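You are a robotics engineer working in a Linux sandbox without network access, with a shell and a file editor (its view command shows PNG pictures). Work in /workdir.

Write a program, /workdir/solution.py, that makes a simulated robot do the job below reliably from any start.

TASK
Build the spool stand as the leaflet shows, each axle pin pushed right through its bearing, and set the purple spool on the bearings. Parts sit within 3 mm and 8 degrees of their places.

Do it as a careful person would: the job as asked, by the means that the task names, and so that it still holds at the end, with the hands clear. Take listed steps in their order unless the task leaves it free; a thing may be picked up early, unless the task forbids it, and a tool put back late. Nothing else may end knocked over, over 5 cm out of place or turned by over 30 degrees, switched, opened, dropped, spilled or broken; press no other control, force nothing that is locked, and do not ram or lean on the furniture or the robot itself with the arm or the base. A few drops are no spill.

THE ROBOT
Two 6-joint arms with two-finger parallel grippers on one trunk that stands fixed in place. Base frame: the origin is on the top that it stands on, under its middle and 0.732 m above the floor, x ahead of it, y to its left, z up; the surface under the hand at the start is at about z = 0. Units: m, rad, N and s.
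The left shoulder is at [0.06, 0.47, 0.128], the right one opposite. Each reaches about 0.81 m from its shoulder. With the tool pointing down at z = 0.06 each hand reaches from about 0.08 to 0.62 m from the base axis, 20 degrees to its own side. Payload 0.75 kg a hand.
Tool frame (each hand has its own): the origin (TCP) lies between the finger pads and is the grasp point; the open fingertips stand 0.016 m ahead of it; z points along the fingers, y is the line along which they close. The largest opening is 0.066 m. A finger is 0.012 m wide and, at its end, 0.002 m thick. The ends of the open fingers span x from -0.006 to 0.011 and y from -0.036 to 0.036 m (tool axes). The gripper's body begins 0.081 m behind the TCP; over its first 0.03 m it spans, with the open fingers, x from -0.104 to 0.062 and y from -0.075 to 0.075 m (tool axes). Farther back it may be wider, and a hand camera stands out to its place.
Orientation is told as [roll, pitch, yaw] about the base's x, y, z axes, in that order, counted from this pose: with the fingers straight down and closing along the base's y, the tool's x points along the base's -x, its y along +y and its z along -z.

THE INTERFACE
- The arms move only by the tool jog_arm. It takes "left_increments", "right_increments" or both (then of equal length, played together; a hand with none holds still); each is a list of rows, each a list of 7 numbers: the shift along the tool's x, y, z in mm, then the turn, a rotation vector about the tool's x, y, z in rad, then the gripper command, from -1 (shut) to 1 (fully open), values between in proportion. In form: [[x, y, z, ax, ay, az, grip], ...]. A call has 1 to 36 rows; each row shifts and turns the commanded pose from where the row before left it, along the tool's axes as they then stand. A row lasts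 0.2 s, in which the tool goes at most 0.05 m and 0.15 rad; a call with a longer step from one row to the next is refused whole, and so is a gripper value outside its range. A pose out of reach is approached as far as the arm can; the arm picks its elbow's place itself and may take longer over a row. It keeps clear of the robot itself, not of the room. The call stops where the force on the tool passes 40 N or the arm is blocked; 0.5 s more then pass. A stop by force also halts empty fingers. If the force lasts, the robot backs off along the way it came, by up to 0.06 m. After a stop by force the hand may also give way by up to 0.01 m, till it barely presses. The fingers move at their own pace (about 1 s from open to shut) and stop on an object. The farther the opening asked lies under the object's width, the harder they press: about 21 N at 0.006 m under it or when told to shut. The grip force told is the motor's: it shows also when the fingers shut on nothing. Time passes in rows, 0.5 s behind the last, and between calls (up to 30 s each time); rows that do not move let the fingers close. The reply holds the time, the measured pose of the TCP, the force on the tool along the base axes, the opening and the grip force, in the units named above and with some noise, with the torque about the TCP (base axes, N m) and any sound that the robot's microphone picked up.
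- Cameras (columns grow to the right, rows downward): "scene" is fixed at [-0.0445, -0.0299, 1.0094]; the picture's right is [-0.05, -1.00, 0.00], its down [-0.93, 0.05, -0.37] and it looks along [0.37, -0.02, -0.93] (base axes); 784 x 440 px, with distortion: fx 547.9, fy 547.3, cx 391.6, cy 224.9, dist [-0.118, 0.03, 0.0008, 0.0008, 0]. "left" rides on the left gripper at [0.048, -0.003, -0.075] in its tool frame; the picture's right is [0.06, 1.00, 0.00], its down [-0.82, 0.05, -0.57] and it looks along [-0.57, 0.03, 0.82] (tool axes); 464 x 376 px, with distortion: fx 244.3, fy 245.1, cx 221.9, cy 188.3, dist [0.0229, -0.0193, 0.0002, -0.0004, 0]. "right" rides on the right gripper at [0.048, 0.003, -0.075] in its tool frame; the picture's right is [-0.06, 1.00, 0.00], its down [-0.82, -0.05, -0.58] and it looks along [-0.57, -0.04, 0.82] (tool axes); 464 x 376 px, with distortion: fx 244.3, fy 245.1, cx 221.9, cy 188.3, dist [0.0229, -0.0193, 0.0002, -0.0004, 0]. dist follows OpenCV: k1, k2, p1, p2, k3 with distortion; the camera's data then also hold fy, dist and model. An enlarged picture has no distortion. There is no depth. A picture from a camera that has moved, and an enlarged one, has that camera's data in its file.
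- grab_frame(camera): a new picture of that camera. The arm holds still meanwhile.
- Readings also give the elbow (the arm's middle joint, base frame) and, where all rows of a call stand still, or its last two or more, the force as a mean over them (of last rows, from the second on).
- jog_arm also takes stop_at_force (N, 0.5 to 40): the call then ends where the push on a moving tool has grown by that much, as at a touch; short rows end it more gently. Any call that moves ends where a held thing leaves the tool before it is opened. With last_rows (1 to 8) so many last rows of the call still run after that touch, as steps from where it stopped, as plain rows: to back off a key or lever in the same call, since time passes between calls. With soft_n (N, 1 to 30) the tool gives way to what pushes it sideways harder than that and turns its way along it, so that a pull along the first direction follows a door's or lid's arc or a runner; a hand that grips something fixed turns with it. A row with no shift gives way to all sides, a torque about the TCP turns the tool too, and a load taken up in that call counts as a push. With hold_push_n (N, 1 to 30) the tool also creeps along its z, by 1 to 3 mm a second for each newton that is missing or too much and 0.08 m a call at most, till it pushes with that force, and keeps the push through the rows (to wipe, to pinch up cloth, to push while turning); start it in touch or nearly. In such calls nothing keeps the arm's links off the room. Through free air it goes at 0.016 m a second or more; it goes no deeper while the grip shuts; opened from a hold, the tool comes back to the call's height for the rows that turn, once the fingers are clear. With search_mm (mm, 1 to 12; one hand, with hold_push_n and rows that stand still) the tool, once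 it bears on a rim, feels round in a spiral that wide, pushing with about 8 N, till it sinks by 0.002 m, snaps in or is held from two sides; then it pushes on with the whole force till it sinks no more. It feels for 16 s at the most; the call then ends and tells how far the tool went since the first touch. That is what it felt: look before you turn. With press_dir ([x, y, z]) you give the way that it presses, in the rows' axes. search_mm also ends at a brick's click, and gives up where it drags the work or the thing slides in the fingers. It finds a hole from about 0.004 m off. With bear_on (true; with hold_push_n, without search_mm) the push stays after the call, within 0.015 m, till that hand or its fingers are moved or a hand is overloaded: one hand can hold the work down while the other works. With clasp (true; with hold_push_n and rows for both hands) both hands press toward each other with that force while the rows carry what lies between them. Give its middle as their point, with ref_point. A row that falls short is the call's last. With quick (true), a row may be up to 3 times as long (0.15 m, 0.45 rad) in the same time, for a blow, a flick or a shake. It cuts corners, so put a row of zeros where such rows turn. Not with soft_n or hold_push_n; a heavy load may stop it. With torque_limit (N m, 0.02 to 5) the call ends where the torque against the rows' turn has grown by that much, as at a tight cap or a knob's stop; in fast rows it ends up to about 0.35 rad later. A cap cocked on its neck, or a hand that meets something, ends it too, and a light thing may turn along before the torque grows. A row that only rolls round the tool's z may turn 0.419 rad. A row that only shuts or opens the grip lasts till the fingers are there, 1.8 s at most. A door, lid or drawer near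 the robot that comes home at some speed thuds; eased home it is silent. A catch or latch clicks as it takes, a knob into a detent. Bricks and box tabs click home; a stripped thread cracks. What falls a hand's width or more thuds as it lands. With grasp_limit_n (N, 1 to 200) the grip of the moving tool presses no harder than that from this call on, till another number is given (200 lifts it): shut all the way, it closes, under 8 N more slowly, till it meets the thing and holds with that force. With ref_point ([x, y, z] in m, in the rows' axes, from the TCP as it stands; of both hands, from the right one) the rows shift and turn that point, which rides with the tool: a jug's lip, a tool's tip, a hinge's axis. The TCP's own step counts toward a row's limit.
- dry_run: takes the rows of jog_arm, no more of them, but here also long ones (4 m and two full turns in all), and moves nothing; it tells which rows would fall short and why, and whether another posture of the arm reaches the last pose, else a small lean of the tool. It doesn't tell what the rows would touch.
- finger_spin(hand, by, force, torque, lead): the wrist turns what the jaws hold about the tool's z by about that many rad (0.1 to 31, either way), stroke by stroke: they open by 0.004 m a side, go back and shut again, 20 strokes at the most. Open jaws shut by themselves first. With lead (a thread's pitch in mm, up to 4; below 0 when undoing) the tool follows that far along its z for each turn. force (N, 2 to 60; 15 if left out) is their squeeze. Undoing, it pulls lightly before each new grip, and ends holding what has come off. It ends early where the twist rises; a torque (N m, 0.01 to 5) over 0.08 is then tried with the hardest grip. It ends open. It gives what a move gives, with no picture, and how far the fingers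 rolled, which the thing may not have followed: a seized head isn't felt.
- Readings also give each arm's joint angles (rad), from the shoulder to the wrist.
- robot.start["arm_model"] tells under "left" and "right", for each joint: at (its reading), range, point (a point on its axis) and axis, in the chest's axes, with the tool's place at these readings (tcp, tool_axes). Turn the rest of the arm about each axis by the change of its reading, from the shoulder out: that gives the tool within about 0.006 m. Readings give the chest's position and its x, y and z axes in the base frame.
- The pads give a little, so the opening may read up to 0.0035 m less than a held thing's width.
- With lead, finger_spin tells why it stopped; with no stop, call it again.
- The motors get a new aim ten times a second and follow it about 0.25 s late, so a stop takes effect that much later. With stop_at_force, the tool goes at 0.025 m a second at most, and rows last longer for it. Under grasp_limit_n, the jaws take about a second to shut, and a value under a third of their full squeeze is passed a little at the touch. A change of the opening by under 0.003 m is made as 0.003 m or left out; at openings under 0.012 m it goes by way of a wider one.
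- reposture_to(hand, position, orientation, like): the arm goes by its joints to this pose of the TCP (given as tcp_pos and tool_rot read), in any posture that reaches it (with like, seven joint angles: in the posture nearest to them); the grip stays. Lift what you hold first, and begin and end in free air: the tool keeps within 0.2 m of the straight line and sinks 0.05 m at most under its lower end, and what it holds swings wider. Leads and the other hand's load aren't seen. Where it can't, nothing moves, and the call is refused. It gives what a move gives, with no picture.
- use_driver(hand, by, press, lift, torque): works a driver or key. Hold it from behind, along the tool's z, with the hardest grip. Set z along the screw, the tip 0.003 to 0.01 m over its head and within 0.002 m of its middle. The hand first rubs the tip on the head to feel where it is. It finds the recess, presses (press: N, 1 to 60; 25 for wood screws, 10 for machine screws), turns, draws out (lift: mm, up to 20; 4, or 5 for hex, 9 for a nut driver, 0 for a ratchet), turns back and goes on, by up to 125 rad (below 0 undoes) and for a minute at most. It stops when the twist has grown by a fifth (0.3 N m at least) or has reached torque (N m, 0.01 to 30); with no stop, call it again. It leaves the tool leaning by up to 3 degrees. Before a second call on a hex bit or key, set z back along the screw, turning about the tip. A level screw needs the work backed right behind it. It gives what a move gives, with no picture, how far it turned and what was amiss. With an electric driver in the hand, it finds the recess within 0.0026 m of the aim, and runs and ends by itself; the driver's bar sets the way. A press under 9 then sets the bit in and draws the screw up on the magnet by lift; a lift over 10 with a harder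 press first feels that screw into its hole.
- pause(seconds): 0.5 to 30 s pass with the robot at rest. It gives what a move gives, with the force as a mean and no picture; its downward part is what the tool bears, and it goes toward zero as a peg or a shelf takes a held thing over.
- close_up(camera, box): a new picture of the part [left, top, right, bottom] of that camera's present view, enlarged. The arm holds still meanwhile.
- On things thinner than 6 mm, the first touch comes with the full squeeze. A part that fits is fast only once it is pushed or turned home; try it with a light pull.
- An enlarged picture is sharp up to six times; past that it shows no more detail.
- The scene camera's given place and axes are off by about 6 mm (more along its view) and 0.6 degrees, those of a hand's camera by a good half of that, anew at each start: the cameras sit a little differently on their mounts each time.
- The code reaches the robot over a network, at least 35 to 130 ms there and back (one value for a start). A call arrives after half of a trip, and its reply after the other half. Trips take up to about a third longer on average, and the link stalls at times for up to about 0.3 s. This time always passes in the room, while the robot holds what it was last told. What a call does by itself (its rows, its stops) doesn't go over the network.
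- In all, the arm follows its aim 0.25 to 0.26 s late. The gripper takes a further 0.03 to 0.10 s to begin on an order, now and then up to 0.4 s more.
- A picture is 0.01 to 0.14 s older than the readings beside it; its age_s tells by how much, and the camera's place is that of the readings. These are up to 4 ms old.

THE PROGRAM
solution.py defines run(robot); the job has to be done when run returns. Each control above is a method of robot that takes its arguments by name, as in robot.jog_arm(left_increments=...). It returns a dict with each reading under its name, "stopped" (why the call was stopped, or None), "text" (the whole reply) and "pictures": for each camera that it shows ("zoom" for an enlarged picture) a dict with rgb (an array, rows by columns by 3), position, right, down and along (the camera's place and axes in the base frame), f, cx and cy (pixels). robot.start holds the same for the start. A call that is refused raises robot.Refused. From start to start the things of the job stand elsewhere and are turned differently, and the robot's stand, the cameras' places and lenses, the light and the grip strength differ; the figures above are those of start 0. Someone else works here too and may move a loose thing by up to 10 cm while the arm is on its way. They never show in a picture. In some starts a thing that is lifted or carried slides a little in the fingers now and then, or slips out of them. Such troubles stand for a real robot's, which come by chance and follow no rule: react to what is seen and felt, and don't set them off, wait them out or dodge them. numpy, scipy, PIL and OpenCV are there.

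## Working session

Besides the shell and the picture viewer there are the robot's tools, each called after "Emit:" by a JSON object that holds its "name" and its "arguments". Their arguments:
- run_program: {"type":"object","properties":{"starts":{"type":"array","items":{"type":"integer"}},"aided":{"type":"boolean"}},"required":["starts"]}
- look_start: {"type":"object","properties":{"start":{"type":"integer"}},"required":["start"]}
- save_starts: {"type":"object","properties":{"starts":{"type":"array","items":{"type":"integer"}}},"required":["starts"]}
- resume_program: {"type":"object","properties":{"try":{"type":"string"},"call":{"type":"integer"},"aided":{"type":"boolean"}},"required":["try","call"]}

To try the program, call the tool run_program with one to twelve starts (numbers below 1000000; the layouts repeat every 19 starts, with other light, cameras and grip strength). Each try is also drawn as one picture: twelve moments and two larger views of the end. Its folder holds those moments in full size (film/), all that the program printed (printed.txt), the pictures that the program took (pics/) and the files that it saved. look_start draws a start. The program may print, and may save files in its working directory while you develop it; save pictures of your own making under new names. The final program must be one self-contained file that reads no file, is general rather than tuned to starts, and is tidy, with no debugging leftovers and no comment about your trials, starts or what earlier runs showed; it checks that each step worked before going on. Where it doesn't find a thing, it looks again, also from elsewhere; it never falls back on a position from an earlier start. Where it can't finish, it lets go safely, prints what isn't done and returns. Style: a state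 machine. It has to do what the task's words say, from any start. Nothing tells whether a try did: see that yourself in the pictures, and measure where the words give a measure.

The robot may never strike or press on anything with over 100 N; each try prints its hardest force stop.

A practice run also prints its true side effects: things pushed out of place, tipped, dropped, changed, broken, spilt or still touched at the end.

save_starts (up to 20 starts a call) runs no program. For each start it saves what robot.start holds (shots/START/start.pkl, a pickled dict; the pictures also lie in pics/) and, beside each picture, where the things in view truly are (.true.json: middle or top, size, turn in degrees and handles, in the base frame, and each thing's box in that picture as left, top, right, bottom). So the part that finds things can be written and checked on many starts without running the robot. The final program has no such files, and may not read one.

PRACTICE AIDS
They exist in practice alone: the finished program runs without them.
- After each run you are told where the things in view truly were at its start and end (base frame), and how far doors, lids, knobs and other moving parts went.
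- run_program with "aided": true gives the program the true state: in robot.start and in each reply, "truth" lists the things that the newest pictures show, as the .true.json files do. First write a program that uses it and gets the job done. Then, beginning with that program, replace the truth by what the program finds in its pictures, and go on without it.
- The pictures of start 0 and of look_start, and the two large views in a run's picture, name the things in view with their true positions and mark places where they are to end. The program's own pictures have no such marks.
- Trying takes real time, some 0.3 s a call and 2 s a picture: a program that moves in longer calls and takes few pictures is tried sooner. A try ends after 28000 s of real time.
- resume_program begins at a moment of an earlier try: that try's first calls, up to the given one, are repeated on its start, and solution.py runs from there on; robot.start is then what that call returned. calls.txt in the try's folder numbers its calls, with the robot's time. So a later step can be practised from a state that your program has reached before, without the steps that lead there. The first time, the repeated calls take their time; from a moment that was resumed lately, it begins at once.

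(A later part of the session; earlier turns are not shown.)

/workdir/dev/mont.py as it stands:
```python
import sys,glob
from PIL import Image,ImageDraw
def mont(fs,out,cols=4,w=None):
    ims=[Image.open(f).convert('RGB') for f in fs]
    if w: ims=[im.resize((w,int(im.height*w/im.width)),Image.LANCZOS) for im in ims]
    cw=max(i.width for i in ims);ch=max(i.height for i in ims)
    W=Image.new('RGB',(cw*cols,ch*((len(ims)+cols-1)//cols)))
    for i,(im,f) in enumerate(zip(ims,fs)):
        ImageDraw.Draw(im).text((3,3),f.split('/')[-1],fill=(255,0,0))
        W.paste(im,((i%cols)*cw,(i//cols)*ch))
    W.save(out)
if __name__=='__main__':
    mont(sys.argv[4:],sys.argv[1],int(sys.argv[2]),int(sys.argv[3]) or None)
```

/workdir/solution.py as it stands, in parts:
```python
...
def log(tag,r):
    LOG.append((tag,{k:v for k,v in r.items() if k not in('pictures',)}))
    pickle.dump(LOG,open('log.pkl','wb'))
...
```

```bash
mkdir -p /workdir/dev/src; cd /workdir; cat > dev/src/a_geom.py <<'EOF'
"""Builds the spool stand: four bearings, four axle pins, then the spool on top.

Lengths are in mm and angles in rad. A pose is a 4 x 4 matrix; "a_in_b" takes points of frame a to frame b.
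"""
import itertools

import cv2
import numpy as np
from scipy.spatial.transform import Rotation

inv = np.linalg.inv
norm = np.linalg.norm
rad = np.radians


# ---------------------------------------------------------------- geometry

def unit(v):
    return v / (norm(v, axis=-1, keepdims=True) + 1e-12)


def shift(x=0.0, y=0.0, z=0.0):
    pose = np.eye(4)
    pose[:3, 3] = x, y, z
    return pose


def turn(x=0.0, y=0.0, z=0.0):
    pose = np.eye(4)
    pose[:3, :3] = cv2.Rodrigues(np.array([x, y, z], float))[0]
    return pose


def from_twist(twist):
    """The pose that shifts by the first three numbers and turns by the last three."""
    return shift(*twist[:3]) @ turn(*twist[3:])


def to_twist(pose):
    return np.r_[pose[:3, 3], Rotation.from_matrix(pose[:3, :3]).as_rotvec()]


def pose_of(axes, origin):
    pose = shift(*origin)
    pose[:3, :3] = Rotation.from_matrix(np.transpose(axes)).as_matrix()
    return pose


def apply(pose, points):
    return np.asarray(points, float) @ pose[:3, :3].T + pose[:3, 3]


def gap(pose, target):
    """Shift and turn from a pose to a target, along the world's axes."""
    return np.r_[target[:3, 3] - pose[:3, 3], Rotation.from_matrix(target[:3, :3] @ pose[:3, :3].T).as_rotvec()]


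def heading(pose):
    return np.arctan2(pose[1, 0], pose[0, 0])


def wrap(angle, period=2 * np.pi):
    return (angle + period / 2) % period - period / 2


def box(low, high):
    return np.array(list(itertools.product(*zip(low, high))), float)


def ring(radius, y, count=48, phase=0.0):
    """Points of a circle round the y axis."""
    angles = phase + np.arange(count) * 2 * np.pi / count
    return np.c_[radius * np.cos(angles), np.full(count, y), radius * np.sin(angles)]


DOWN = turn(y=np.pi)

EOF
cat > dev/src/c_arm.py <<'EOF'

# ---------------------------------------------------------------- arms

JOINTS = [0, 1, 3, 4, 5, 6]
OPEN = 66.0
ROW_SHIFT, ROW_TURN, ROW_ROLL = 40.0, 0.135, 0.38
SAG_PER_TORQUE = np.array([0, -3.2, -1.5, -17.0, -8.0, 0]) * 1e-3
FRICTION = np.array([2.5, 12.0, 7.5, 3.5, 4.5, 4.0]) * 1e-3
FRICTION_PER_TORQUE = np.array([0, 1.2, 0, 0, 0, 0]) * 1e-3
LEAST_STEP = np.array([3.0, 4.0, 4.0, 3.5, 4.0, 4.0]) * 1e-3


class Chain:
    """The kinematics of one arm."""

    def __init__(self, start, hand):
        model = start["arm_model"][hand]
        chest = np.array(start["chest position"])
        self.zero = np.array(model["at"])[JOINTS]
        self.points = (np.array(model["point"])[JOINTS] + chest) * 1e3
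        self.axes = unit(np.array(model["axis"])[JOINTS])
        self.limits = np.array(model["range"])[JOINTS]
        self.tool = pose_of(model["tool_axes"], (np.array(model["tcp"]) + chest) * 1e3)

    def forward(self, q):
        """The tool's pose, its Jacobian and a point on each joint's axis."""
        pose, axes, points = np.eye(4), np.empty((6, 3)), np.empty((6, 3))
        for i in range(6):
            axes[i], points[i] = pose[:3, :3] @ self.axes[i], apply(pose, self.points[i])
            link = turn(*self.axes[i] * (q[i] - self.zero[i]))
            link[:3, 3] = self.points[i] - link[:3, :3] @ self.points[i]
            pose = pose @ link
        pose = pose @ self.tool
        return pose, np.vstack([np.cross(axes, pose[:3, 3] - points).T, axes.T]), points

    def inverse(self, target, q):
        """Joint angles near q that give the pose, or None."""
        scale = np.array([1e-3, 1e-3, 1e-3, 1, 1, 1])
        for _ in range(40):
            pose, jacobian, _ = self.forward(q)
            error, jacobian = gap(pose, target) * scale, jacobian * scale[:, None]
            if np.abs(error).max() < 1e-5:
                return q
            step = np.linalg.solve(jacobian.T @ jacobian + 1e-6 * np.eye(6), jacobian.T @ error)
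            q = q + step * min(1, 0.3 / np.abs(step).max())
        return None

    def allows(self, q, margin=0.04):
        return q is not None and q[2] > 0.3 and bool(
            np.all(q > self.limits[:, 0] + margin) and np.all(q < self.limits[:, 1] - margin))

    def torques(self, q, load=0.0):
        """Roughly what gravity puts on each joint, in N m."""
        pose, jacobian, points = self.forward(q)
        masses = ((2, (points[1] + points[2]) / 2, 1.0), (3, (points[2] + points[3]) / 2, 0.8),
                  (6, apply(pose, [0, 0, -110]), 0.9), (6, pose[:3, 3], load))
        torques = np.zeros(6)
        for count, centre, mass in masses:
            moments = np.cross(centre - points[:count], [0, 0, -9.81e-3 * mass])
            torques[:count] += (jacobian[3:, :count].T * moments).sum(1)
        return torques


class Drive:
    """Moves one arm so that its readings come to rest where asked, in spite of sag and friction."""

    def __init__(self, robot, hand):
        self.robot, self.hand = robot, hand
        self.chain = Chain(robot.start, hand)
        self.read(robot.start)
        self.command = self.chain.forward(self.q)[0]
        self.opening = OPEN
        self.load = 0.0
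        self.learnt = {1: np.zeros(6), -1: np.zeros(6)}
        self.synced = False

    def read(self, reply):
        pose = shift(*np.array(reply[self.hand + "_tcp_pos"]) * 1e3)
        pose[:3, :3] = Rotation.from_euler("xyz", reply[self.hand + "_tool_rot"]).as_matrix() @ DOWN[:3, :3]
        angles = np.array(reply[self.hand + "_joint angles"])[JOINTS]
        exact = self.chain.inverse(pose, angles)
        self.q = angles if exact is None else exact
        self.width = reply[self.hand + "_width"] * 1e3
        self.force = np.array(reply[self.hand + "_wrist_force"])

    def lead(self, q, ways):
        """How far the command has to lie from q for joints that go the given ways (-1, 0 or 1)."""
        torques = self.chain.torques(q, self.load)
        middle = SAG_PER_TORQUE * torques + (self.learnt[1] + self.learnt[-1]) / 2
        half = FRICTION + FRICTION_PER_TORQUE * np.abs(torques) + (self.learnt[1] - self.learnt[-1]) / 2
        return middle + ways * half

    def rows_to(self, pose, opening):
        twist = to_twist(inv(self.command) @ pose)
        count = int(max(norm(twist[:3]) / 48, norm(twist[3:]) / 0.147)) + 1
        start, rows = self.command, []
        for i in range(1, count + 1):
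            command = start @ from_twist(twist * i / count)
            rows.append([*map(float, to_twist(inv(self.command) @ command)), float(opening / OPEN * 2 - 1)])
            self.command = command
        return rows

    def play(self, rows, **options):
        """Sends rows; False where the robot stopped early or fell short."""
        for i in range(0, len(rows), 36):
            reply = self.robot.jog_arm(**{self.hand + "_increments": rows[i:i + 36]}, **options)
            self.read(reply)
            if reply["stopped"] or "out of reach" in reply["text"]:
                self.command = self.chain.forward(self.q)[0]
                self.synced = False
                return False
        return True

    def follow(self, path, opening=None, free=True, relax=True, **options):
        """Goes through joint angles, one row each. In free air it learns from where it comes to rest."""
        self.opening = self.opening if opening is None else opening
        rows, start, last, ways = [], self.q, self.q, np.zeros(6)
        for q in path:
            moving = np.abs(q - last) > 1e-3
            ways = np.where(moving, np.sign(q - last), ways)
            last = np.where(moving, q, last)
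            rows += self.rows_to(self.chain.forward(q + self.lead(q, ways))[0], self.opening)
        if relax:
            rows += self.rows_to(self.command, self.opening)
            rows += self.rows_to(self.chain.forward(path[-1] + self.lead(path[-1], 0))[0], self.opening)
        done = self.play(rows, **options)
        if done and free and self.synced:
            error = np.clip(path[-1] - self.q, -0.012, 0.012)
            for way in (1, -1):
                self.learnt[way] += 0.3 * error * (ways == way) * (np.abs(path[-1] - start) > 0.6 * LEAST_STEP)
        return done

    def reposture(self, q):
        """Goes to joint angles by the joints, which also tells the commanded pose anew."""
        pose = self.chain.forward(q + self.lead(q, 0))[0]
        angles = Rotation.from_matrix(pose[:3, :3] @ DOWN[:3, :3].T).as_euler("xyz")
        self.read(self.robot.reposture_to(hand=self.hand, position=(pose[:3, 3] / 1e3).tolist(),
                                          orientation=angles.tolist(), like=np.insert(q, 2, 0).tolist()))
        self.command, self.synced = pose, True

    def grip(self, opening, **options):
        self.opening = opening
        return self.play(self.rows_to(self.command, opening), **options)

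    def line(self, target, step=ROW_SHIFT, q=None):
        """Joint angles along the straight way to a pose of the readings, or None."""
        q = self.q if q is None else q
        start = self.chain.forward(q)[0]
        twist = to_twist(inv(start) @ target)
        count = int(max(norm(twist[:3]) / step, norm(twist[3:]) / ROW_TURN)) + 1
        path = []
        for i in range(1, count + 1):
            q = self.chain.inverse(start @ from_twist(twist * i / count), q)
            if not self.chain.allows(q, 0.01):
                return None
            path.append(q)
        return path

    def nudge(self, error, weights):
        """One small step against a weighted error, by those joints alone that can make it in spite of stiction."""
        jacobian = weights @ self.chain.forward(self.q)[1]
        error = weights @ error
        best = (error @ error, None)
        for chosen in itertools.product((False, True), repeat=6):
            chosen, step = np.array(chosen), np.zeros(6)
            if not chosen.any():
                continue
            step[chosen] = np.linalg.lstsq(jacobian[:, chosen], error, rcond=None)[0]
            step[chosen] = np.sign(step[chosen]) * np.maximum(np.abs(step), LEAST_STEP)[chosen]
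            cost = ((error - jacobian @ step) ** 2).sum() + ((jacobian * 0.4 * LEAST_STEP * chosen) ** 2).sum()
            if cost < best[0]:
                best = (cost, step)
        return best[1] is not None and self.follow([self.q + best[1]])

EOF
cat > dev/rec.py <<'EOF'

# ======== dev recorder
import pickle as _pk, time as _tm
np.set_printoptions(precision=2,suppress=True,linewidth=170)
class Rec:
    def __init__(s,robot):
        s._r=robot;s.start=robot.start;s.Refused=robot.Refused;s.log=[];s.n=0;s.last=robot.start
    def __getattr__(s,k):
        f=getattr(s._r,k)
        def g(**kw):
            r=f(**kw);s.n+=1
            d={a:b for a,b in r.items() if a!='pictures'}
            d['pictures']={c:{a:b for a,b in p.items() if a!='rgb'} for c,p in r.get('pictures',{}).items()}
            s.log.append((s.n,k,kw,d));s.last=r
            return r
        return g
    def save(s):
        _pk.dump((dict(s.start,pictures={c:{a:b for a,b in p.items() if a!='rgb'} for c,p in s.start['pictures'].items()}),s.log),open('rec.pkl','wb'))
EOF
cat > dev/p_fing.py <<'EOF'
def run(robot):
    robot=Rec(robot)
    try: main(robot)
    finally: robot.save()
def main(robot):
    B=np.array([t for t in robot.start['truth'] if t['name']=='stand base'][0]['centre'])*1e3
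    L=Drive(robot,'left');R=Drive(robot,'right')
    rng=np.random.default_rng(0)
    for a,pos in((R,[300,-350,260]),(L,[300,300,200])):
        a.reposture(a.chain.inverse(shift(*pos)@DOWN,a.q))
    for a,sg,z in((L,1,75),(R,-1,190)):
        T=shift(B[0]+12,B[1]+sg*120,z)@turn(x=-sg*rad(30))@turn(z=sg*np.pi/2)@DOWN
        if sg<0: T=shift(B[0]+12,B[1]+60,60)@turn(x=rad(30))@turn(z=-np.pi/2)@DOWN;a.follow(a.line(shift(0,-80,160)@T))
        else: a.follow(a.line(shift(0,0,80)@T))
        a.follow(a.line(T))
        for w in(66,45,25,15,7,0):
            a.grip(w);print(a.hand,w,a.width,robot.n+1);robot.grab_frame(camera=a.hand)
            if w in(66,15): robot.close_up(camera=a.hand,box=[102,90,342,286] if w==66 else [162,110,282,208])
        a.grip(66)
        for k in range(12):
            T1=shift(*rng.uniform(-1,1,3)*[25,25,8])@T
            a.follow(a.line(T1,step=12));out=[]
            for i in range(7):
                e=gap(a.chain.forward(a.q)[0],T1);out.append('%.1f/%.1f'%(norm(e[:3]),np.degrees(norm(e[3:]))))
                if norm(e[:3])<0.5 or not a.nudge(e,np.diag([1,1,1,40,40,40.])):break
            print(out)
        print(a.learnt[1]*1e3,a.learnt[-1]*1e3)
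        a.follow(a.line(shift(0,sg*80,160)@T));a.follow(a.line(shift(300,sg*350,260)@DOWN))
EOF
cat dev/src/a_geom.py dev/src/c_arm.py dev/rec.py dev/p_fing.py > solution.py
```

```text
(no output)
```

Emit:
{"name": "run_program", "arguments": {"starts": [0,3], "aided": true}}

```text
start 0: the program ran to its end; ended at 181 s after 145 calls; force stops 0; side effects: none; picture: runs/008_start0/film.png
truly, at the start (base frame, m): ball bearing middle [0.384, 0.315, 0.02], turned 0.0 degrees; axle pin middle [0.271, 0.315, 0.017], turned -90.0 degrees; ball bearing middle [0.384, 0.267, 0.02], turned 0.0 degrees; axle pin middle [0.271, 0.263, 0.017], turned -90.0 degrees; ball bearing middle [0.384, 0.219, 0.02], turned 0.0 degrees; axle pin middle [0.271, 0.211, 0.017], turned -90.0 degrees; ball bearing middle [0.384, 0.171, 0.02], turned 0.0 degrees; axle pin middle [0.271, 0.159, 0.017], turned -90.0 degrees; small filament spool middle [0.372, -0.214, 0.079], turned 7.0 degrees; stand base middle [0.315, 0.025, 0.022], turned -90.0 degrees; stand kit board middle [0.325, 0.025, 0.009], turned -90.0 degrees
truly, at the end (base frame, m): ball bearing middle [0.384, 0.315, 0.02], turned 0.0 degrees; axle pin middle [0.271, 0.315, 0.017], turned -90.0 degrees; ball bearing middle [0.384, 0.267, 0.02], turned 0.0 degrees; axle pin middle [0.271, 0.263, 0.017], turned -90.0 degrees; ball bearing middle [0.384, 0.219, 0.02], turned 0.0 degrees; axle pin middle [0.271, 0.211, 0.017], turned -90.0 degrees; ball bearing middle [0.384, 0.171, 0.02], turned 0.0 degrees; axle pin middle [0.271, 0.159, 0.017], turned -90.0 degrees; small filament spool middle [0.372, -0.214, 0.079], turned 7.0 degrees; stand base middle [0.315, 0.025, 0.022], turned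 -90.0 degrees; stand kit board middle [0.325, 0.025, 0.009], turned -90.0 degrees
left 66 65.9 6
left 45 45.0 9
left 25 25.0 11
left 15 15.0 13
left 7 6.1000000000000005 16
left 0 0.0 18
['1.8/0.2', '1.3/0.5', '0.3/0.2']
['0.5/0.1']
['0.9/0.2', '0.2/0.2']
['0.6/0.1', '0.3/0.3']
['1.3/0.3', '1.0/0.5', '0.8/0.1', '1.3/0.6', '0.5/0.3', '0.5/0.3', '0.5/0.2']
['0.6/0.2', '0.6/0.3', '0.6/0.3']
['0.7/0.3', '0.9/0.3', '0.8/0.6', '1.4/0.2', '0.7/0.5', '0.6/0.5', '0.4/0.5']
['1.2/0.3', '0.6/0.2', '0.7/0.2', '1.3/0.6', '0.7/0.3', '0.8/0.3', '0.9/0.4']
['1.3/0.4', '1.1/0.4', '1.0/0.4', '0.5/0.5']
['0.9/0.3', '0.9/0.6', '0.8/0.5', '0.7/0.5', '0.7/0.8', '1.4/0.5', '0.8/0.6']
['1.3/0.2', '0.5/0.6']
['1.3/0.4', '0.6/0.7', '0.5/0.7']
[-0.83 -1.4   1.1   1.71 -2.06 -5.88] [-1.49 -1.91  1.12 -1.46 -2.96 -0.68]
right 66 65.9 75
right 45 45.0 78
right 25 25.0 80
right 15 15.0 82
right 7 6.1000000000000005 85
right 0 0.0 87
['3.4/0.2', '1.5/0.6', '0.9/0.5', '0.7/0.9', '0.9/0.9', '0.7/0.8', '0.7/0.8']
['1.6/0.3', '0.6/0.2', '0.2/0.4']
['0.7/0.2', '0.4/0.2']
['2.0/0.0', '0.9/0.4', '0.7/0.4', '0.6/0.4', '0.7/0.4', '0.6/0.5', '0.5/0.5']
['2.2/0.1', '1.4/0.7', '1.4/0.8', '0.6/0.5', '0.4/0.5']
['0.8/0.2', '0.1/0.4']
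['1.6/0.1', '2.3/0.3', '0.8/0.5', '0.6/0.2', '0.5/0.1', '0.7/0.4', '1.1/0.3']
['0.4/0.1']
['0.6/0.3', '0.7/0.3', '1.2/0.4', '0.4/0.4']
['1.4/0.1', '0.9/0.2', '1.5/0.7', '1.1/0.1', '0.9/0.2', '1.7/0.5', '1.5/0.5']
['1.2/0.1', '0.9/0.4']
['1.6/0.3', '1.4/0.1', '0.6/0.2', '0.6/0.3', '0.4/0.4']
[ 0.68  1.35 -2.08 -0.67 -2.59 -2.27] [-0.34 -1.51  1.06 -2.94 -0.4  -3.15]

start 3: the program ran to its end; ended at 191 s after 161 calls; force stops 0; side effects: none; picture: runs/008_start3/film.png
truly, at the start (base frame, m): ball bearing middle [0.284, 0.315, 0.02], turned 0.0 degrees; axle pin middle [0.171, 0.315, 0.017], turned -90.0 degrees; ball bearing middle [0.284, 0.267, 0.02], turned 0.0 degrees; axle pin middle [0.171, 0.263, 0.017], turned -90.0 degrees; ball bearing middle [0.284, 0.219, 0.02], turned 0.0 degrees; axle pin middle [0.171, 0.211, 0.017], turned -90.0 degrees; ball bearing middle [0.284, 0.171, 0.02], turned 0.0 degrees; axle pin middle [0.171, 0.159, 0.017], turned -90.0 degrees; small filament spool middle [0.227, -0.233, 0.079], turned 8.0 degrees; stand base middle [0.215, 0.025, 0.022], turned -90.0 degrees; stand kit board middle [0.225, 0.025, 0.009], turned -90.0 degrees; spool stand leaflet middle [0.489, 0.025, 0.133], turned -90.0 degrees
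truly, at the end (base frame, m): ball bearing middle [0.284, 0.315, 0.02], turned 0.0 degrees; axle pin middle [0.171, 0.315, 0.017], turned -90.0 degrees; ball bearing middle [0.284, 0.267, 0.02], turned 0.0 degrees; axle pin middle [0.171, 0.263, 0.017], turned -90.0 degrees; ball bearing middle [0.284, 0.219, 0.02], turned 0.0 degrees; axle pin middle [0.171, 0.211, 0.017], turned -90.0 degrees; ball bearing middle [0.284, 0.171, 0.02], turned 0.0 degrees; axle pin middle [0.171, 0.159, 0.017], turned -90.0 degrees; small filament spool middle [0.227, -0.233, 0.079], turned 8.0 degrees; spool stand leaflet middle [0.489, 0.025, 0.133], turned -90.0 degrees; stand base middle [0.215, 0.025, 0.022], turned -90.0 degrees; stand kit board middle [0.225, 0.025, 0.009], turned -90.0 degrees
left 66 66.0 6
left 45 45.1 9
left 25 25.0 11
left 15 14.9 13
left 7 6.0 16
left 0 0.0 18
['1.4/0.2', '0.2/0.2']
['1.1/0.1', '1.1/0.3', '1.0/0.5', '0.3/0.3']
['2.5/0.5', '1.8/0.5', '1.2/0.3', '0.9/0.3', '0.7/0.2']
['1.4/0.2', '0.9/0.6', '0.7/0.6', '1.0/0.6', '0.9/0.6', '0.7/0.6', '0.6/0.6']
['1.0/0.3', '0.4/0.4']
['0.9/0.4', '0.6/0.3', '0.7/0.3', '0.7/0.3', '1.0/0.6', '0.7/0.5', '0.5/0.7']
['1.3/0.3', '0.3/0.2']
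['0.5/0.1']
['2.3/0.2', '0.7/0.6', '0.9/0.6', '0.6/0.5', '1.1/0.5', '0.8/0.6', '1.3/0.2']
['1.0/0.2', '1.0/0.5', '0.6/0.5', '0.9/0.5', '1.3/0.6', '0.7/0.3', '1.1/0.4']
['1.4/0.3', '0.2/0.5']
['1.0/0.2', '1.0/0.4', '0.6/0.2', '0.7/0.2', '0.9/0.2', '0.7/0.2', '0.7/0.5']
[ 1.55 -2.53 -0.73 -2.12  2.41  4.75] [-2.51 -0.35 -0.32 -7.02 -0.8  -3.59]
right 66 66.0 83
right 45 45.1 86
right 25 25.0 88
right 15 14.9 90
right 7 6.0 93
right 0 0.0 95
['1.6/0.2', '0.5/0.4', '0.6/0.4', '0.7/0.6', '0.7/0.5', '1.8/0.4', '1.8/0.5']
['2.9/0.2', '3.7/0.5', '1.6/0.5', '0.6/0.1', '0.8/0.3', '0.3/0.0']
['0.9/0.3', '0.4/0.1']
['1.6/0.3', '1.2/0.4', '0.3/0.7']
['2.1/0.1', '1.3/0.3', '1.3/0.3', '1.2/0.4', '0.9/0.3', '0.5/0.2']
['1.2/0.1', '0.9/0.5', '0.9/0.5', '0.6/0.8', '0.4/0.7']
['3.5/0.2', '2.5/0.3', '0.6/0.2', '0.8/0.2', '0.9/0.3', '0.8/0.2', '0.7/0.1']
['3.1/0.2', '0.9/0.3', '0.6/0.3', '0.8/0.3', '0.8/0.5', '1.0/0.3', '2.1/0.5']
['3.4/0.5', '1.3/0.3', '1.1/0.4', '0.2/0.6']
['1.0/0.2', '0.8/0.3']
['1.4/0.2', '0.9/0.8', '0.9/0.4', '0.8/0.5', '0.9/0.5', '1.4/0.6', '0.9/0.3']
['2.1/0.2', '0.7/0.1', '0.2/0.3']
[-0.85  1.72  2.67 -0.39  3.67 -3.06] [-0.03 -3.38 -3.87  0.04 -0.37  1.17]
```

```bash
cd /workdir; ls runs/008_start0/pics/*.png | xargs -n1 basename | tr '\n' ' '; python3 dev/mont.py /tmp/a.png 4 0 runs/008_start0/pics/0{06_left,07_zoom,11_left,13_left,14_zoom,16_left,75_right,82_right}.png
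```

```text
000_left.png 000_right.png 000_scene.png 007_left.png 008_zoom.png 010_left.png 012_left.png 015_left.png 016_zoom.png 018_left.png 020_left.png 091_right.png 092_zoom.png 094_right.png 097_right.png 099_right.png 100_zoom.png 102_right.png 104_right.png Traceback (most recent call last):
  File "/workdir/dev/mont.py", line 13, in <module>
    mont(sys.argv[4:],sys.argv[1],int(sys.argv[2]),int(sys.argv[3]) or None)
    ~~~~^^^^^^^^^^^^^^^^^^^^^^^^^^^^^^^^^^^^^^^^^^^^^^^^^^^^^^^^^^^^^^^^^^^^
  File "/workdir/dev/mont.py", line 4, in mont
    ims=[Image.open(f).convert('RGB') for f in fs]
         ~~~~~~~~~~^^^
    fp = builtins.open(filename, "rb")
FileNotFoundError: [Errno 2] No such file or directory: 'runs/008_start0/pics/006_left.png'
```

```bash
cd /workdir; cat > dev/ld.py <<'EOF'
import pickle,glob,os,sys,numpy as np
from PIL import Image
np.set_printoptions(precision=2,suppress=True,linewidth=170)
def rundir(r,s=None):
    return sorted(glob.glob(f'/workdir/runs/{int(r):03d}_start{"*" if s is None else s}'))[0]
def load(r,s=None):
    d=rundir(r,s);st,log=pickle.load(open(d+'/rec.pkl','rb'))
    fs=[f for f in sorted(glob.glob(d+'/pics/*.png'),key=lambda f:int(os.path.basename(f).split('_')[0])) if not os.path.basename(f).startswith('000')]
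    pics=[];last=st
    n=sum(len(e[3]['pictures']) for e in log);fs=fs[len(fs)-n:]
    for e in log:
        if 't' in e[3]: last=e[3]
        for c,p in e[3]['pictures'].items():
            p['file']=fs[len(pics)];p['call']=e[0];p['camera']=e[2].get('camera');p['last']=last;p['truth']=e[3].get('truth');p['zoom']=c=='zoom';pics.append(p)
    return st,log,pics
def rgb(p):
    p['rgb']=np.asarray(Image.open(p['file']).convert('RGB'));return p
def sheet(ims,out,cols=4,w=None,labels=None):
    from PIL import ImageDraw
    ims=[Image.fromarray(i) for i in ims]
    if w: ims=[im.resize((w,int(im.height*w/im.width)),Image.LANCZOS) for im in ims]
    cw=max(i.width for i in ims);ch=max(i.height for i in ims)
    W=Image.new('RGB',(cw*cols,ch*((len(ims)+cols-1)//cols)))
    for i,im in enumerate(ims):
        if labels: ImageDraw.Draw(im).text((3,3),str(labels[i]),fill=(255,0,0))
        W.paste(im,((i%cols)*cw,(i//cols)*ch))
    W.save(out)
def source(*names):
    g={}
    for f in sorted(glob.glob('/workdir/dev/src/*.py')):
        if not names or os.path.basename(f)[0] in names: exec(compile(open(f).read(),f,'exec'),g)
    return g
if __name__=='__main__':
    # ld.py run start cols width idx...
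    st,log,P=load(sys.argv[1],sys.argv[2]);ii=[int(a) for a in sys.argv[5:]] or range(len(P))
    sheet([rgb(P[i])['rgb'] for i in ii],'/tmp/a.png',int(sys.argv[3]),int(sys.argv[4]) or None,[f"{i} c{P[i]['call']} {P[i]['camera']}" for i in ii])
EOF
python3 dev/ld.py 8 0 4 0 0 1 3 4 5 6 8 12
```

```text
(no output)
```

View /tmp/a.png

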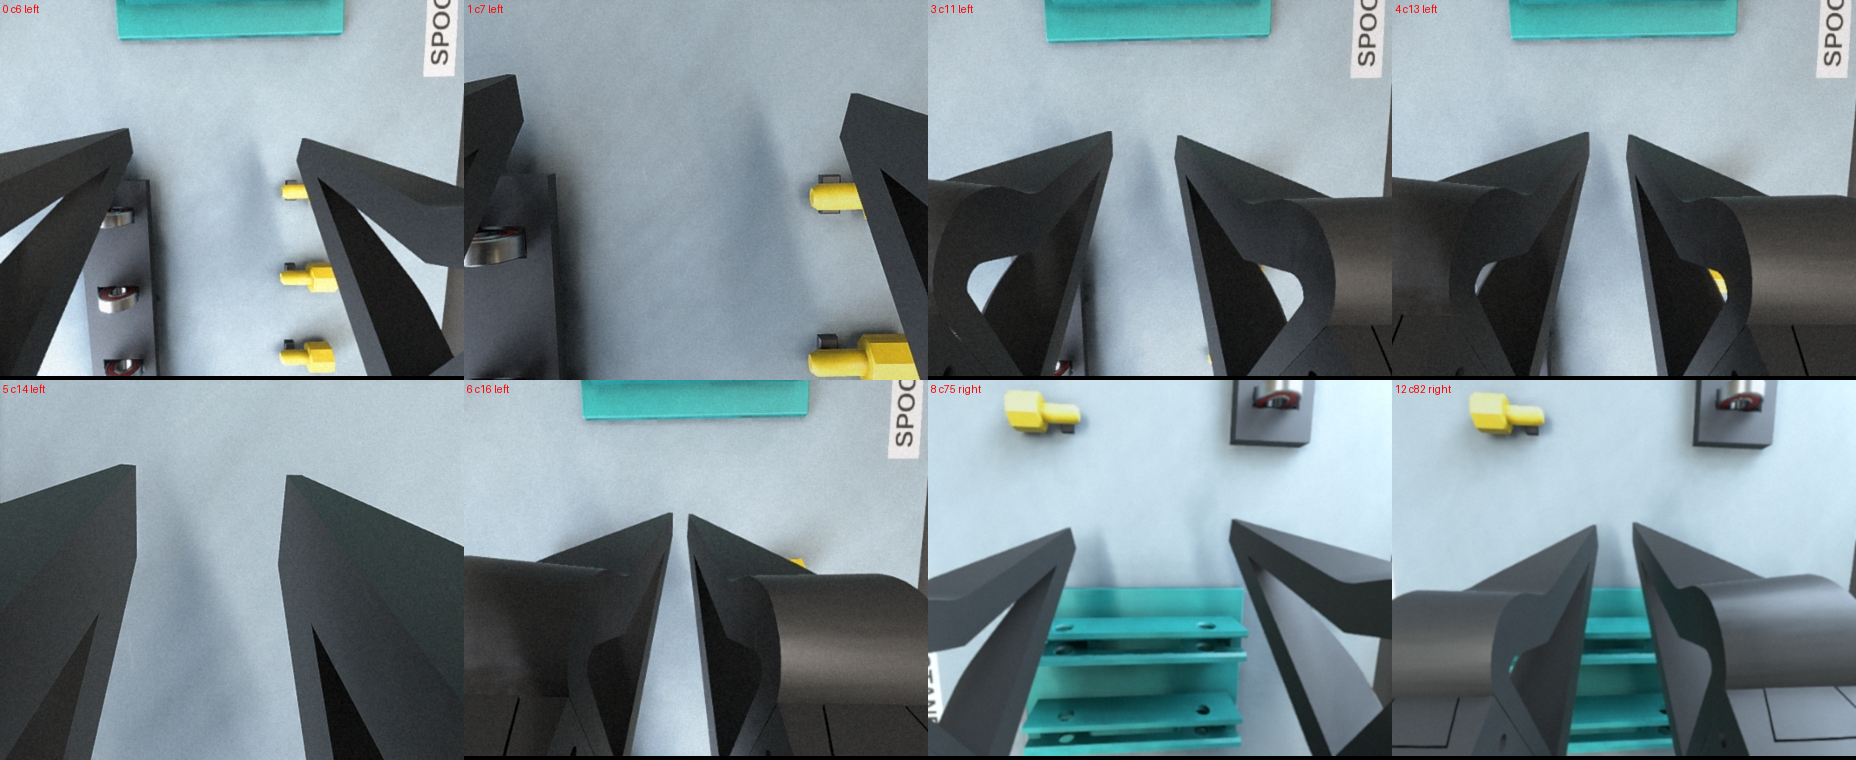

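```bash
cd /workdir; export OMP_NUM_THREADS=1; cat > dev/src/b_vision.py <<'EOF'

# ---------------------------------------------------------------- pictures

def ramp(x, low, high):
    return np.clip((x - low) / (high - low), 0, 1)


COLOURS = {
    "teal": lambda r, g, b: ramp(g - r, 0.16, 0.32) * ramp(b - g, 0.35, 0.2),
    "yellow": lambda r, g, b: ramp(g - b, 0.26, 0.5) * ramp(g - r, 0.2, 0.08) * ramp(g - r, -0.55, -0.4),
    "purple": lambda r, g, b: ramp(b - g, 0.25, 0.45) * ramp(r - g, -0.05, 0.1),
    "red": lambda r, g, b: ramp(r - g, 0.3, 0.6) * ramp(r - b, 0.15, 0.4),
    "dark": lambda r, g, b: 5.6 - (r + g + b) / 3,
}


class View:
    """A picture with its camera."""

    def __init__(self, picture):
        self.rgb = np.asarray(picture["rgb"])
        self.height, self.width = self.rgb.shape[:2]
        self.focal = np.array([picture["f"], picture.get("fy", picture["f"])])
        self.centre = np.array([picture["cx"], picture["cy"]])
        self.dist = np.array(picture.get("dist", np.zeros(5)), float)
        self.pose = pose_of([picture["right"], picture["down"], picture["along"]], np.array(picture["position"]) * 1e3)
        self.tone = cv2.GaussianBlur(np.sqrt(self.rgb.astype(np.float32) + 4), (0, 0), 0.7)
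        self.logs = np.log(cv2.GaussianBlur(self.rgb.astype(np.float32), (0, 0), 1.0) + 12)
        self.maps = {}

    def colour(self, name):
        """How much each pixel is of a colour, from 0 to 1."""
        if name not in self.maps:
            self.maps[name] = COLOURS[name](*np.moveaxis(self.logs, 2, 0)).astype(np.float32)
        return self.maps[name]

    def project(self, points):
        k1, k2, p1, p2 = self.dist[:4]
        x, y = (points[:, :2] / np.maximum(points[:, 2:], 3)).T
        r = np.minimum(x * x + y * y, 2)
        gain = 1 + k1 * r + k2 * r * r
        return np.c_[x * gain + 2 * p1 * x * y + p2 * (r + 2 * x * x),
                     y * gain + 2 * p2 * x * y + p1 * (r + 2 * y * y)] * self.focal + self.centre

    def rays(self, pixels):
        matrix = np.array([[self.focal[0], 0, self.centre[0]], [0, self.focal[1], self.centre[1]], [0, 0, 1]])
        flat = cv2.undistortPoints(np.array(pixels, float).reshape(-1, 1, 2), matrix, self.dist)[:, 0]
        return np.c_[flat, np.ones(len(flat))]

    def on_level(self, pixels, camera, z):
        """Where the rays of these pixels meet the level z, for a camera at that pose."""
        rays = self.rays(pixels) @ camera[:3, :3].T
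        return camera[:3, 3] + rays * ((z - camera[2, 3]) / np.minimum(rays[:, 2:], -1e-3))

    def shows(self, pixels, border=3):
        return np.all((pixels > border) & (pixels < np.array([self.width, self.height]) - 1 - border), axis=1)

    def mask(self, solids, grow=0):
        """The pixels covered by convex solids, each given by its corners in the camera's frame."""
        mask = np.zeros((self.height, self.width), np.uint8)
        for corners in solids:
            if corners[:, 2].max() > 3:
                pixels = np.clip(self.project(corners), -2e4, 2e4)
                cv2.fillConvexPoly(mask, cv2.convexHull(np.rint(pixels * 8).astype(np.int32)), 1, cv2.LINE_8, 3)
        if grow:
            size = 2 * abs(grow) + 1
            mask = (cv2.dilate if grow > 0 else cv2.erode)(mask, cv2.getStructuringElement(cv2.MORPH_ELLIPSE, (size, size)))
        return mask > 0

    def at(self, image, pixels):
        columns, rows = np.rint(pixels).astype(int).T
        return image[np.clip(rows, 0, self.height - 1), np.clip(columns, 0, self.width - 1)]

    def blobs(self, colour, least, ignore=None):
        """The pixels of each patch of a colour."""
        mask = self.colour(colour) > 0.5
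        if ignore is not None:
            mask &= ~ignore
        count, labels, stats, _ = cv2.connectedComponentsWithStats(mask.astype(np.uint8))
        return [np.argwhere(labels == i)[:, ::-1].astype(float) for i in range(1, count) if stats[i, 4] >= least]

    def across(self, image, pixels, normals, reach):
        """The image's values along each normal, averaged a little along the edge."""
        line = pixels[:, None] + np.arange(-reach, reach + 1)[:, None] * normals[:, None]
        along = np.c_[-normals[:, 1], normals[:, 0]][:, None]
        return np.mean([cv2.remap(image, (line + k * along).astype(np.float32), None, cv2.INTER_LINEAR,
                                  borderMode=cv2.BORDER_REPLICATE) for k in (-2, -1, 0, 1, 2)], axis=0)

    def seek_edges(self, pixels, normals, outer, colour, reach):
        """Along each normal: how far off the likeliest edge is, and how clear it is."""
        tone = self.across(self.tone, pixels, normals, reach + 2)
        slope = norm(tone[:, 2:] - tone[:, :-2], axis=2)
        before, middle, after = slope[:, :-2], slope[:, 1:-1], slope[:, 2:]
        share = self.across(self.colour(colour), pixels, normals, reach + 3)
        inside, outside = share[:, :-6], share[:, 6:]
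        fitting = np.where(outer[:, None], ramp(inside - outside, 0.08, 0.4), ramp(np.maximum(inside, outside), 0.3, 0.6))
        offsets = np.arange(-reach, reach + 1)
        clear = fitting * ramp(middle, 0.12, 1.0) * (middle >= before) * (middle > after)
        score = clear * np.sqrt(middle) * np.exp(-(offsets / (0.8 * reach)) ** 2)
        best = (np.arange(len(pixels)), score.argmax(1))
        fine = 0.5 * (before[best] - after[best]) / np.minimum(before[best] - 2 * middle[best] + after[best], -1e-6)
        return offsets[best[1]] + np.clip(fine, -0.5, 0.5), clear[best]


class Shape:
    """A thing of one colour, made of convex solids; its outline is what the camera follows."""

    def __init__(self, colour, solids, usable=None):
        self.colour, self.solids, self.usable = colour, solids, usable

    def placed(self, pose):
        return [apply(pose, corners) for corners in self.solids]

    def outline(self, view, pose, spacing=4.0):
        """Points of the outline in the thing's frame, with outward normals in the picture."""
        placed, points, normals = self.placed(pose), [], []
        for i, corners in enumerate(self.solids):
            pixels = view.project(placed[i])
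            first = cv2.convexHull(pixels.astype(np.float32), returnPoints=False)[:, 0]
            second = np.roll(first, -1)
            lengths = np.minimum(norm(pixels[second] - pixels[first], axis=1), 900)
            ends = np.cumsum(lengths)
            marks = np.arange(spacing / 2, ends[-1], spacing)
            side = np.searchsorted(ends, marks)
            part = ((ends[side] - marks) / lengths[side])[:, None]
            own = corners[first[side]] * part + corners[second[side]] * (1 - part)
            spots = view.project(apply(pose, own))
            way = unit(pixels[second[side]] - pixels[first[side]])
            out = np.c_[way[:, 1], -way[:, 0]]
            free = ~view.at(view.mask(placed[:i] + placed[i + 1:]), spots + 2 * out)
            points.append(own[free])
            normals.append(out[free])
        points, normals = np.vstack(points), np.vstack(normals)
        keep = self.usable(points) if self.usable else np.ones(len(points), bool)
        return points[keep], normals[keep], np.ones(keep.sum(), bool)

    edges = outline


class Fit:
    """Where a thing is in a camera's frame, and how well the picture bears that out."""

    def __init__(self, pose, support=0.0, count=0, spread=np.full(6, np.inf)):
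        self.pose, self.support, self.count, self.spread = pose, support, count, spread


def track(views, shape, pose, sigmas, reaches, blockers=(), expected=None):
    """Fits a shape's pose to the edges in pictures taken from one place.

    sigmas tell how far the pose may stray from the expected one, along and about the thing's own axes;
    reaches are the search widths of the rounds, in mm; blockers are solids that may hide the thing.
    """
    expected = pose if expected is None else expected
    blocked = [view.mask(blockers, 3 + int(view.focal[0] / 300)) for view in views]
    prior = 1 / np.r_[sigmas, 0.4]
    nudges = [from_twist(twist) for twist in np.diag([1e-2] * 3 + [1e-4] * 3)]
    swell, fit = 0.0, Fit(pose)
    for reach_mm in reaches:
        found = []
        for view, hidden in zip(views, blocked):
            points, normals, outer = (shape.outline if reach_mm > 2 else shape.edges)(view, pose)
            pixels = view.project(apply(pose, points))
            keep = view.shows(pixels) & ~view.at(hidden, pixels) & (apply(pose, points)[:, 2] > 20)
            if keep.sum() < 5:
                continue
            points, normals, outer, pixels = points[keep], normals[keep], outer[keep], pixels[keep]
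            scale = view.focal[0] / np.median(apply(pose, points)[:, 2])
            reach = int(np.clip(reach_mm * scale, 3, 60))
            offsets, clear = view.seek_edges(pixels, normals, outer, shape.colour, reach)
            edges = pixels + offsets[:, None] * normals
            clear = clear * view.shows(edges) * ~view.at(hidden, edges)
            found.append((view, points, normals, outer, edges, clear, max(0.45, reach / 8), max(1.2, 0.35 * scale)))
        if not found:
            return Fit(pose)

        def misses(trial):
            return np.concatenate([((f[0].project(apply(trial, f[1])) - f[4]) * f[2]).sum(1) for f in found])

        outer, clear = (np.concatenate([f[k] for f in found]) for k in (3, 5))
        noise, allowed = (np.concatenate([np.full(len(f[1]), f[k]) for f in found]) for k in (6, 7))
        for widening in (4, 2, 1):
            miss = misses(pose)
            jacobian = np.c_[np.transpose([misses(pose @ n) - miss for n in nudges]) / ([1e-2] * 3 + [1e-4] * 3), outer]
            miss = miss + swell * outer
            weight = clear / (1 + (miss / (noise * widening)) ** 2) / (3 * noise) ** 2
            information = (jacobian.T * weight) @ jacobian + np.diag(prior ** 2)
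            strayed = np.r_[to_twist(inv(expected) @ pose), swell]
            step = -np.linalg.solve(information, jacobian.T @ (weight * miss) + prior ** 2 * strayed)
            pose, swell = pose @ from_twist(step[:6]), swell + step[6]
        agrees = (np.abs(misses(pose) + swell * outer) < allowed) & (clear > 0.05)
        fit = Fit(pose, agrees[outer].mean() if outer.any() else 0.0, int(agrees.sum()), np.sqrt(np.diag(inv(information)))[:6])
        fit.swell, fit.found = swell, found
    return fit


def slide(view, shape, pose, reach, blockers=()):
    """Shifts a pose across the line of sight, by up to reach, to where the shape covers its colour best."""
    pixels = int(min(reach * view.focal[0] / pose[2, 3], 200))
    small = max(1, pixels // 20)
    solids = shape.placed(pose)
    stencil = 2.0 * view.mask(solids) - view.mask(solids, 2 + 2 * small)
    evidence = (2 * view.colour(shape.colour) - 1) * ~view.mask(blockers, 2)
    stencil, evidence = (cv2.resize(a.astype(np.float32), None, fx=1 / small, fy=1 / small, interpolation=cv2.INTER_AREA)
                         for a in (stencil, evidence))
    score = cv2.matchTemplate(np.pad(evidence, pixels // small), stencil, cv2.TM_CCORR)
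    moved = (np.array(cv2.minMaxLoc(score)[3]) - pixels // small) * small
    return shift(*moved / view.focal * pose[2, 3]) @ pose

EOF
cat > dev/fitfing.py <<'EOF'
import sys;sys.path.insert(0,'dev')
from ld import *
globals().update(source('a','b','c'))
from scipy.optimize import least_squares
def finger(g,w,s,L=45):
    xa,t,sa,sb,sy=g
    return np.array([[x,s*(w/2+y),z] for x,y,z in((xa,0,0),(xa,t,0),(-xa,0,0),(-xa,t,0),(xa+sa*L,0,-L),(xa+sa*L,t+sy*L,-L),(-xa-sb*L,0,-L),(-xa-sb*L,t+sy*L,-L))])
def toolpose(r,h):
    pose = shift(*np.array(r[h + "_tcp_pos"]) * 1e3)
    pose[:3, :3] = Rotation.from_euler("xyz", r[h + "_tool_rot"]).as_matrix() @ DOWN[:3, :3];return pose
S=[]
for s in(0,3):
    st,log,P=load(8,s)
    for h in('left','right'):
        ps=[p for p in P if p['camera']==h and p['last'][h+'_width']>0.003]
        M=inv(toolpose(ps[0]['last'],h))@View(rgb(ps[0])).pose
        print(h,to_twist(M))
        S.append([h,[(View(rgb(p)),p['last'][h+'_width']*1e3) for p in ps],inv(M)@shift(2.5,0,16)])
g=np.array([4.85,1.2,.2,.2,.3]);T0=[s[2] for s in S]
def shp(g,w): return Shape('dark',[finger(g,w,1),finger(g,w,-1)],lambda p:p[:,2]>-36)
for s in S:
    v,w=s[1][0];s[2]=slide(v,shp(g,w),s[2],8)
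for reach in(40,30,20,12,8,5,4,3):
    D=[]
    for i,s in enumerate(S):
        for v,w in s[1]:
            if reach>12 and v.focal[0]>300: continue
            P,n,o=shp(g,w).outline(v,s[2]);px=v.project(apply(s[2],P));k=v.shows(px);P,n,o,px=P[k],n[k],o[k],px[k]
            off,cl=v.seek_edges(px,n,o,'dark',reach*(2 if v.focal[0]>300 else 1))
            # barycentric-like param of point: L, side of x, outer flag
            L=-P[:,2];xa,t,sa,sb,sy=g
            u=(P[:,0]+xa+sb*L)/(2*xa+(sa+sb)*L);vv=(np.abs(P[:,1])-w/2)/(t+sy*L)
            D.append((i,v,w,L,u,vv,np.sign(P[:,1]),n,px+off[:,None]*n,cl))
    def res(x):
        xa,t,sa,sb,sy=x[:5];out=[]
        for i,v,w,L,u,vv,sg,n,e,cl in D:
            P=np.c_[u*(2*xa+(sa+sb)*L)-xa-sb*L,sg*(w/2+vv*(t+sy*L)),-L]
            T=S[i][2]@from_twist(x[5+6*i:11+6*i]*[1,1,1,.01,.01,.01])
            out.append(((v.project(apply(T,P))-e)*n).sum(1)*cl)
        pr=[to_twist(inv(T0[i])@S[i][2]@from_twist(x[5+6*i:11+6*i]*[1,1,1,.01,.01,.01]))*[.1,.1,.1,100,100,100] for i in range(4)]
        return np.r_[np.concatenate(out),np.ravel(pr)]
    r=least_squares(res,np.r_[g,np.zeros(24)],loss='cauchy',f_scale=max(.4,reach/6),max_nfev=15)
    g=r.x[:5]
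    for i in range(4): S[i][2]=S[i][2]@from_twist(r.x[5+6*i:11+6*i]*[1,1,1,.01,.01,.01])
    print(g.round(3).tolist(),np.median(np.abs(r.fun)))
for i in range(4): print(to_twist(inv(T0[i])@S[i][2])*[1,1,1,57.3,57.3,57.3])
def draw(v,pts):
    im=v.rgb.copy()
    for u in pts: cv2.circle(im,tuple(u.round().astype(int).tolist()),1,(255,0,0),-1)
    return im
sheet([draw(v,v.project(apply(s[2],shp(g,w).outline(v,s[2])[0]))) for s in(S[0],S[3]) for v,w in[s[1][k] for k in(0,1,4,5)]],'/tmp/a.png',4,380)
EOF
python3 dev/fitfing.py
```

```text
left [ 47.63  -2.26 -74.45  -0.49  -0.46   1.46]
right [ 48.85   2.59 -74.33  -0.47  -0.5    1.57]
left [ 48.07  -3.65 -74.42  -0.49  -0.46   1.46]
right [ 47.38   3.24 -74.69  -0.47  -0.5    1.57]
[4.703, 1.734, 0.207, 0.146, 0.389] 0.2504181348045539
[4.867, 1.671, 0.199, 0.129, 0.431] 0.16583783607514047
[4.882, 1.64, 0.197, 0.132, 0.438] 0.13345109330194468
[4.809, 1.557, 0.203, 0.172, 0.427] 0.2756339140765758
[4.866, 1.536, 0.203, 0.172, 0.427] 0.2417501907720232
[4.901, 1.546, 0.203, 0.171, 0.427] 0.18829079552104885
[4.918, 1.542, 0.203, 0.171, 0.427] 0.16727795762905132
[4.94, 1.539, 0.203, 0.17, 0.428] 0.14394238272433327
[ 3.89 -2.11 -1.97  0.1   0.17 -0.08]
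[-1.11  0.25  1.76 -0.1   0.01  0.13]
[ 4.73 -0.91 -3.6  -0.07 -0.22  0.11]
[ 1.48 -0.1   7.61  0.63  0.44 -0.22]
```

View /tmp/a.png

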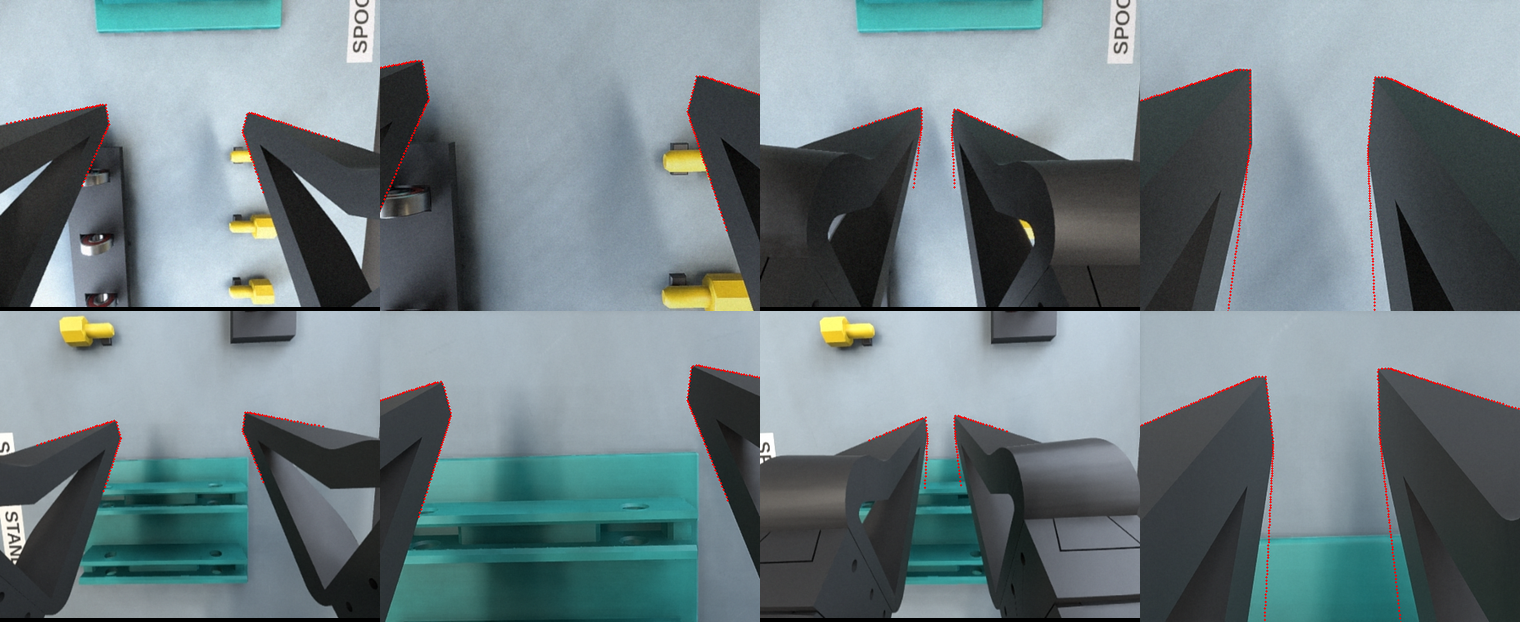

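```bash
cd /workdir; export OMP_NUM_THREADS=1; python3 - <<'EOF'
s=open('dev/fitfing.py').read()
s=s.replace("xa,t,sa,sb,sy=g","xa,t,sa,sb,sy,si=g").replace("(xa+sa*L,0,-L)","(xa+sa*L,si*L,-L)").replace("(-xa-sb*L,0,-L)","(-xa-sb*L,si*L,-L)")
s=s.replace("[4.85,1.2,.2,.2,.3]","[4.85,1.2,.2,.2,.4,.05]").replace("vv=(np.abs(P[:,1])-w/2)/(t+sy*L)","vv=(np.abs(P[:,1])-w/2-si*L)/(t+(sy-si)*L)")
s=s.replace("xa,t,sa,sb,sy=x[:5]","xa,t,sa,sb,sy,si=x[:6]").replace("sg*(w/2+vv*(t+sy*L))","sg*(w/2+si*L+vv*(t+(sy-si)*L))").replace("5+6*i:11+6*i","6+6*i:12+6*i").replace("g=r.x[:5]","g=r.x[:6]")
s=s.replace("p[:,2]>-36","p[:,2]>-30")
open('dev/fitfing.py','w').write(s)
EOF
python3 dev/fitfing.py
```

```text
left [ 47.63  -2.26 -74.45  -0.49  -0.46   1.46]
right [ 48.85   2.59 -74.33  -0.47  -0.5    1.57]
left [ 48.07  -3.65 -74.42  -0.49  -0.46   1.46]
right [ 47.38   3.24 -74.69  -0.47  -0.5    1.57]
[4.709, 2.689, 0.149, 0.379, 0.541, 0.097] 0.4035191374411782
[4.93, 2.023, 0.208, 0.365, 0.42, 0.101] 0.12734240352557002
[4.953, 1.724, 0.197, 0.369, 0.436, 0.101] 0.08959136488317178
[5.06, 1.576, 0.191, 0.347, 0.444, 0.094] 0.23703168845157674
[5.058, 1.566, 0.191, 0.347, 0.444, 0.094] 0.21302836650986823
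[5.054, 1.595, 0.191, 0.348, 0.443, 0.094] 0.20344415067346855
[5.053, 1.613, 0.191, 0.348, 0.442, 0.095] 0.19433990591365025
[5.045, 1.661, 0.191, 0.35, 0.44, 0.095] 0.17474434138122802
[ 3.79 -2.05 -2.05  0.31 -0.14  0.06]
[-1.28  0.16  1.9  -0.19 -0.19  0.06]
[ 4.66 -0.87 -3.8   0.21 -0.62  0.23]
[ 1.34 -0.15  7.65  0.33  0.04 -0.35]
```

```bash
cd /workdir; export OMP_NUM_THREADS=1; sed -i 's/for reach in(40,30,20,12,8,5,4,3):/for reach in(40,30,20,12,8,5,4,3,3,3,3,3):/; s/max_nfev=15/max_nfev=40,x_scale="jac"/; s/(p\[:,2\]>-30)/X/; s/lambda p:p\[:,2\]>-30/lambda p:p[:,2]>np.where(p[:,0]>0,-30,-44)/' dev/fitfing.py; python3 dev/fitfing.py | tail -7
```

```text
[5.036, 1.684, 0.188, 0.359, 0.444, 0.097] 0.1672163152225635
[5.037, 1.682, 0.188, 0.36, 0.444, 0.097] 0.16607968046919352
[5.036, 1.683, 0.188, 0.36, 0.444, 0.097] 0.16553386314672605
[ 3.81 -2.06 -2.12  0.3  -0.23  0.03]
[-1.27  0.16  1.88 -0.34 -0.27  0.01]
[ 4.67 -0.87 -3.83  0.21 -0.7   0.22]
[ 1.33 -0.15  7.7   0.24 -0.02 -0.37]
```

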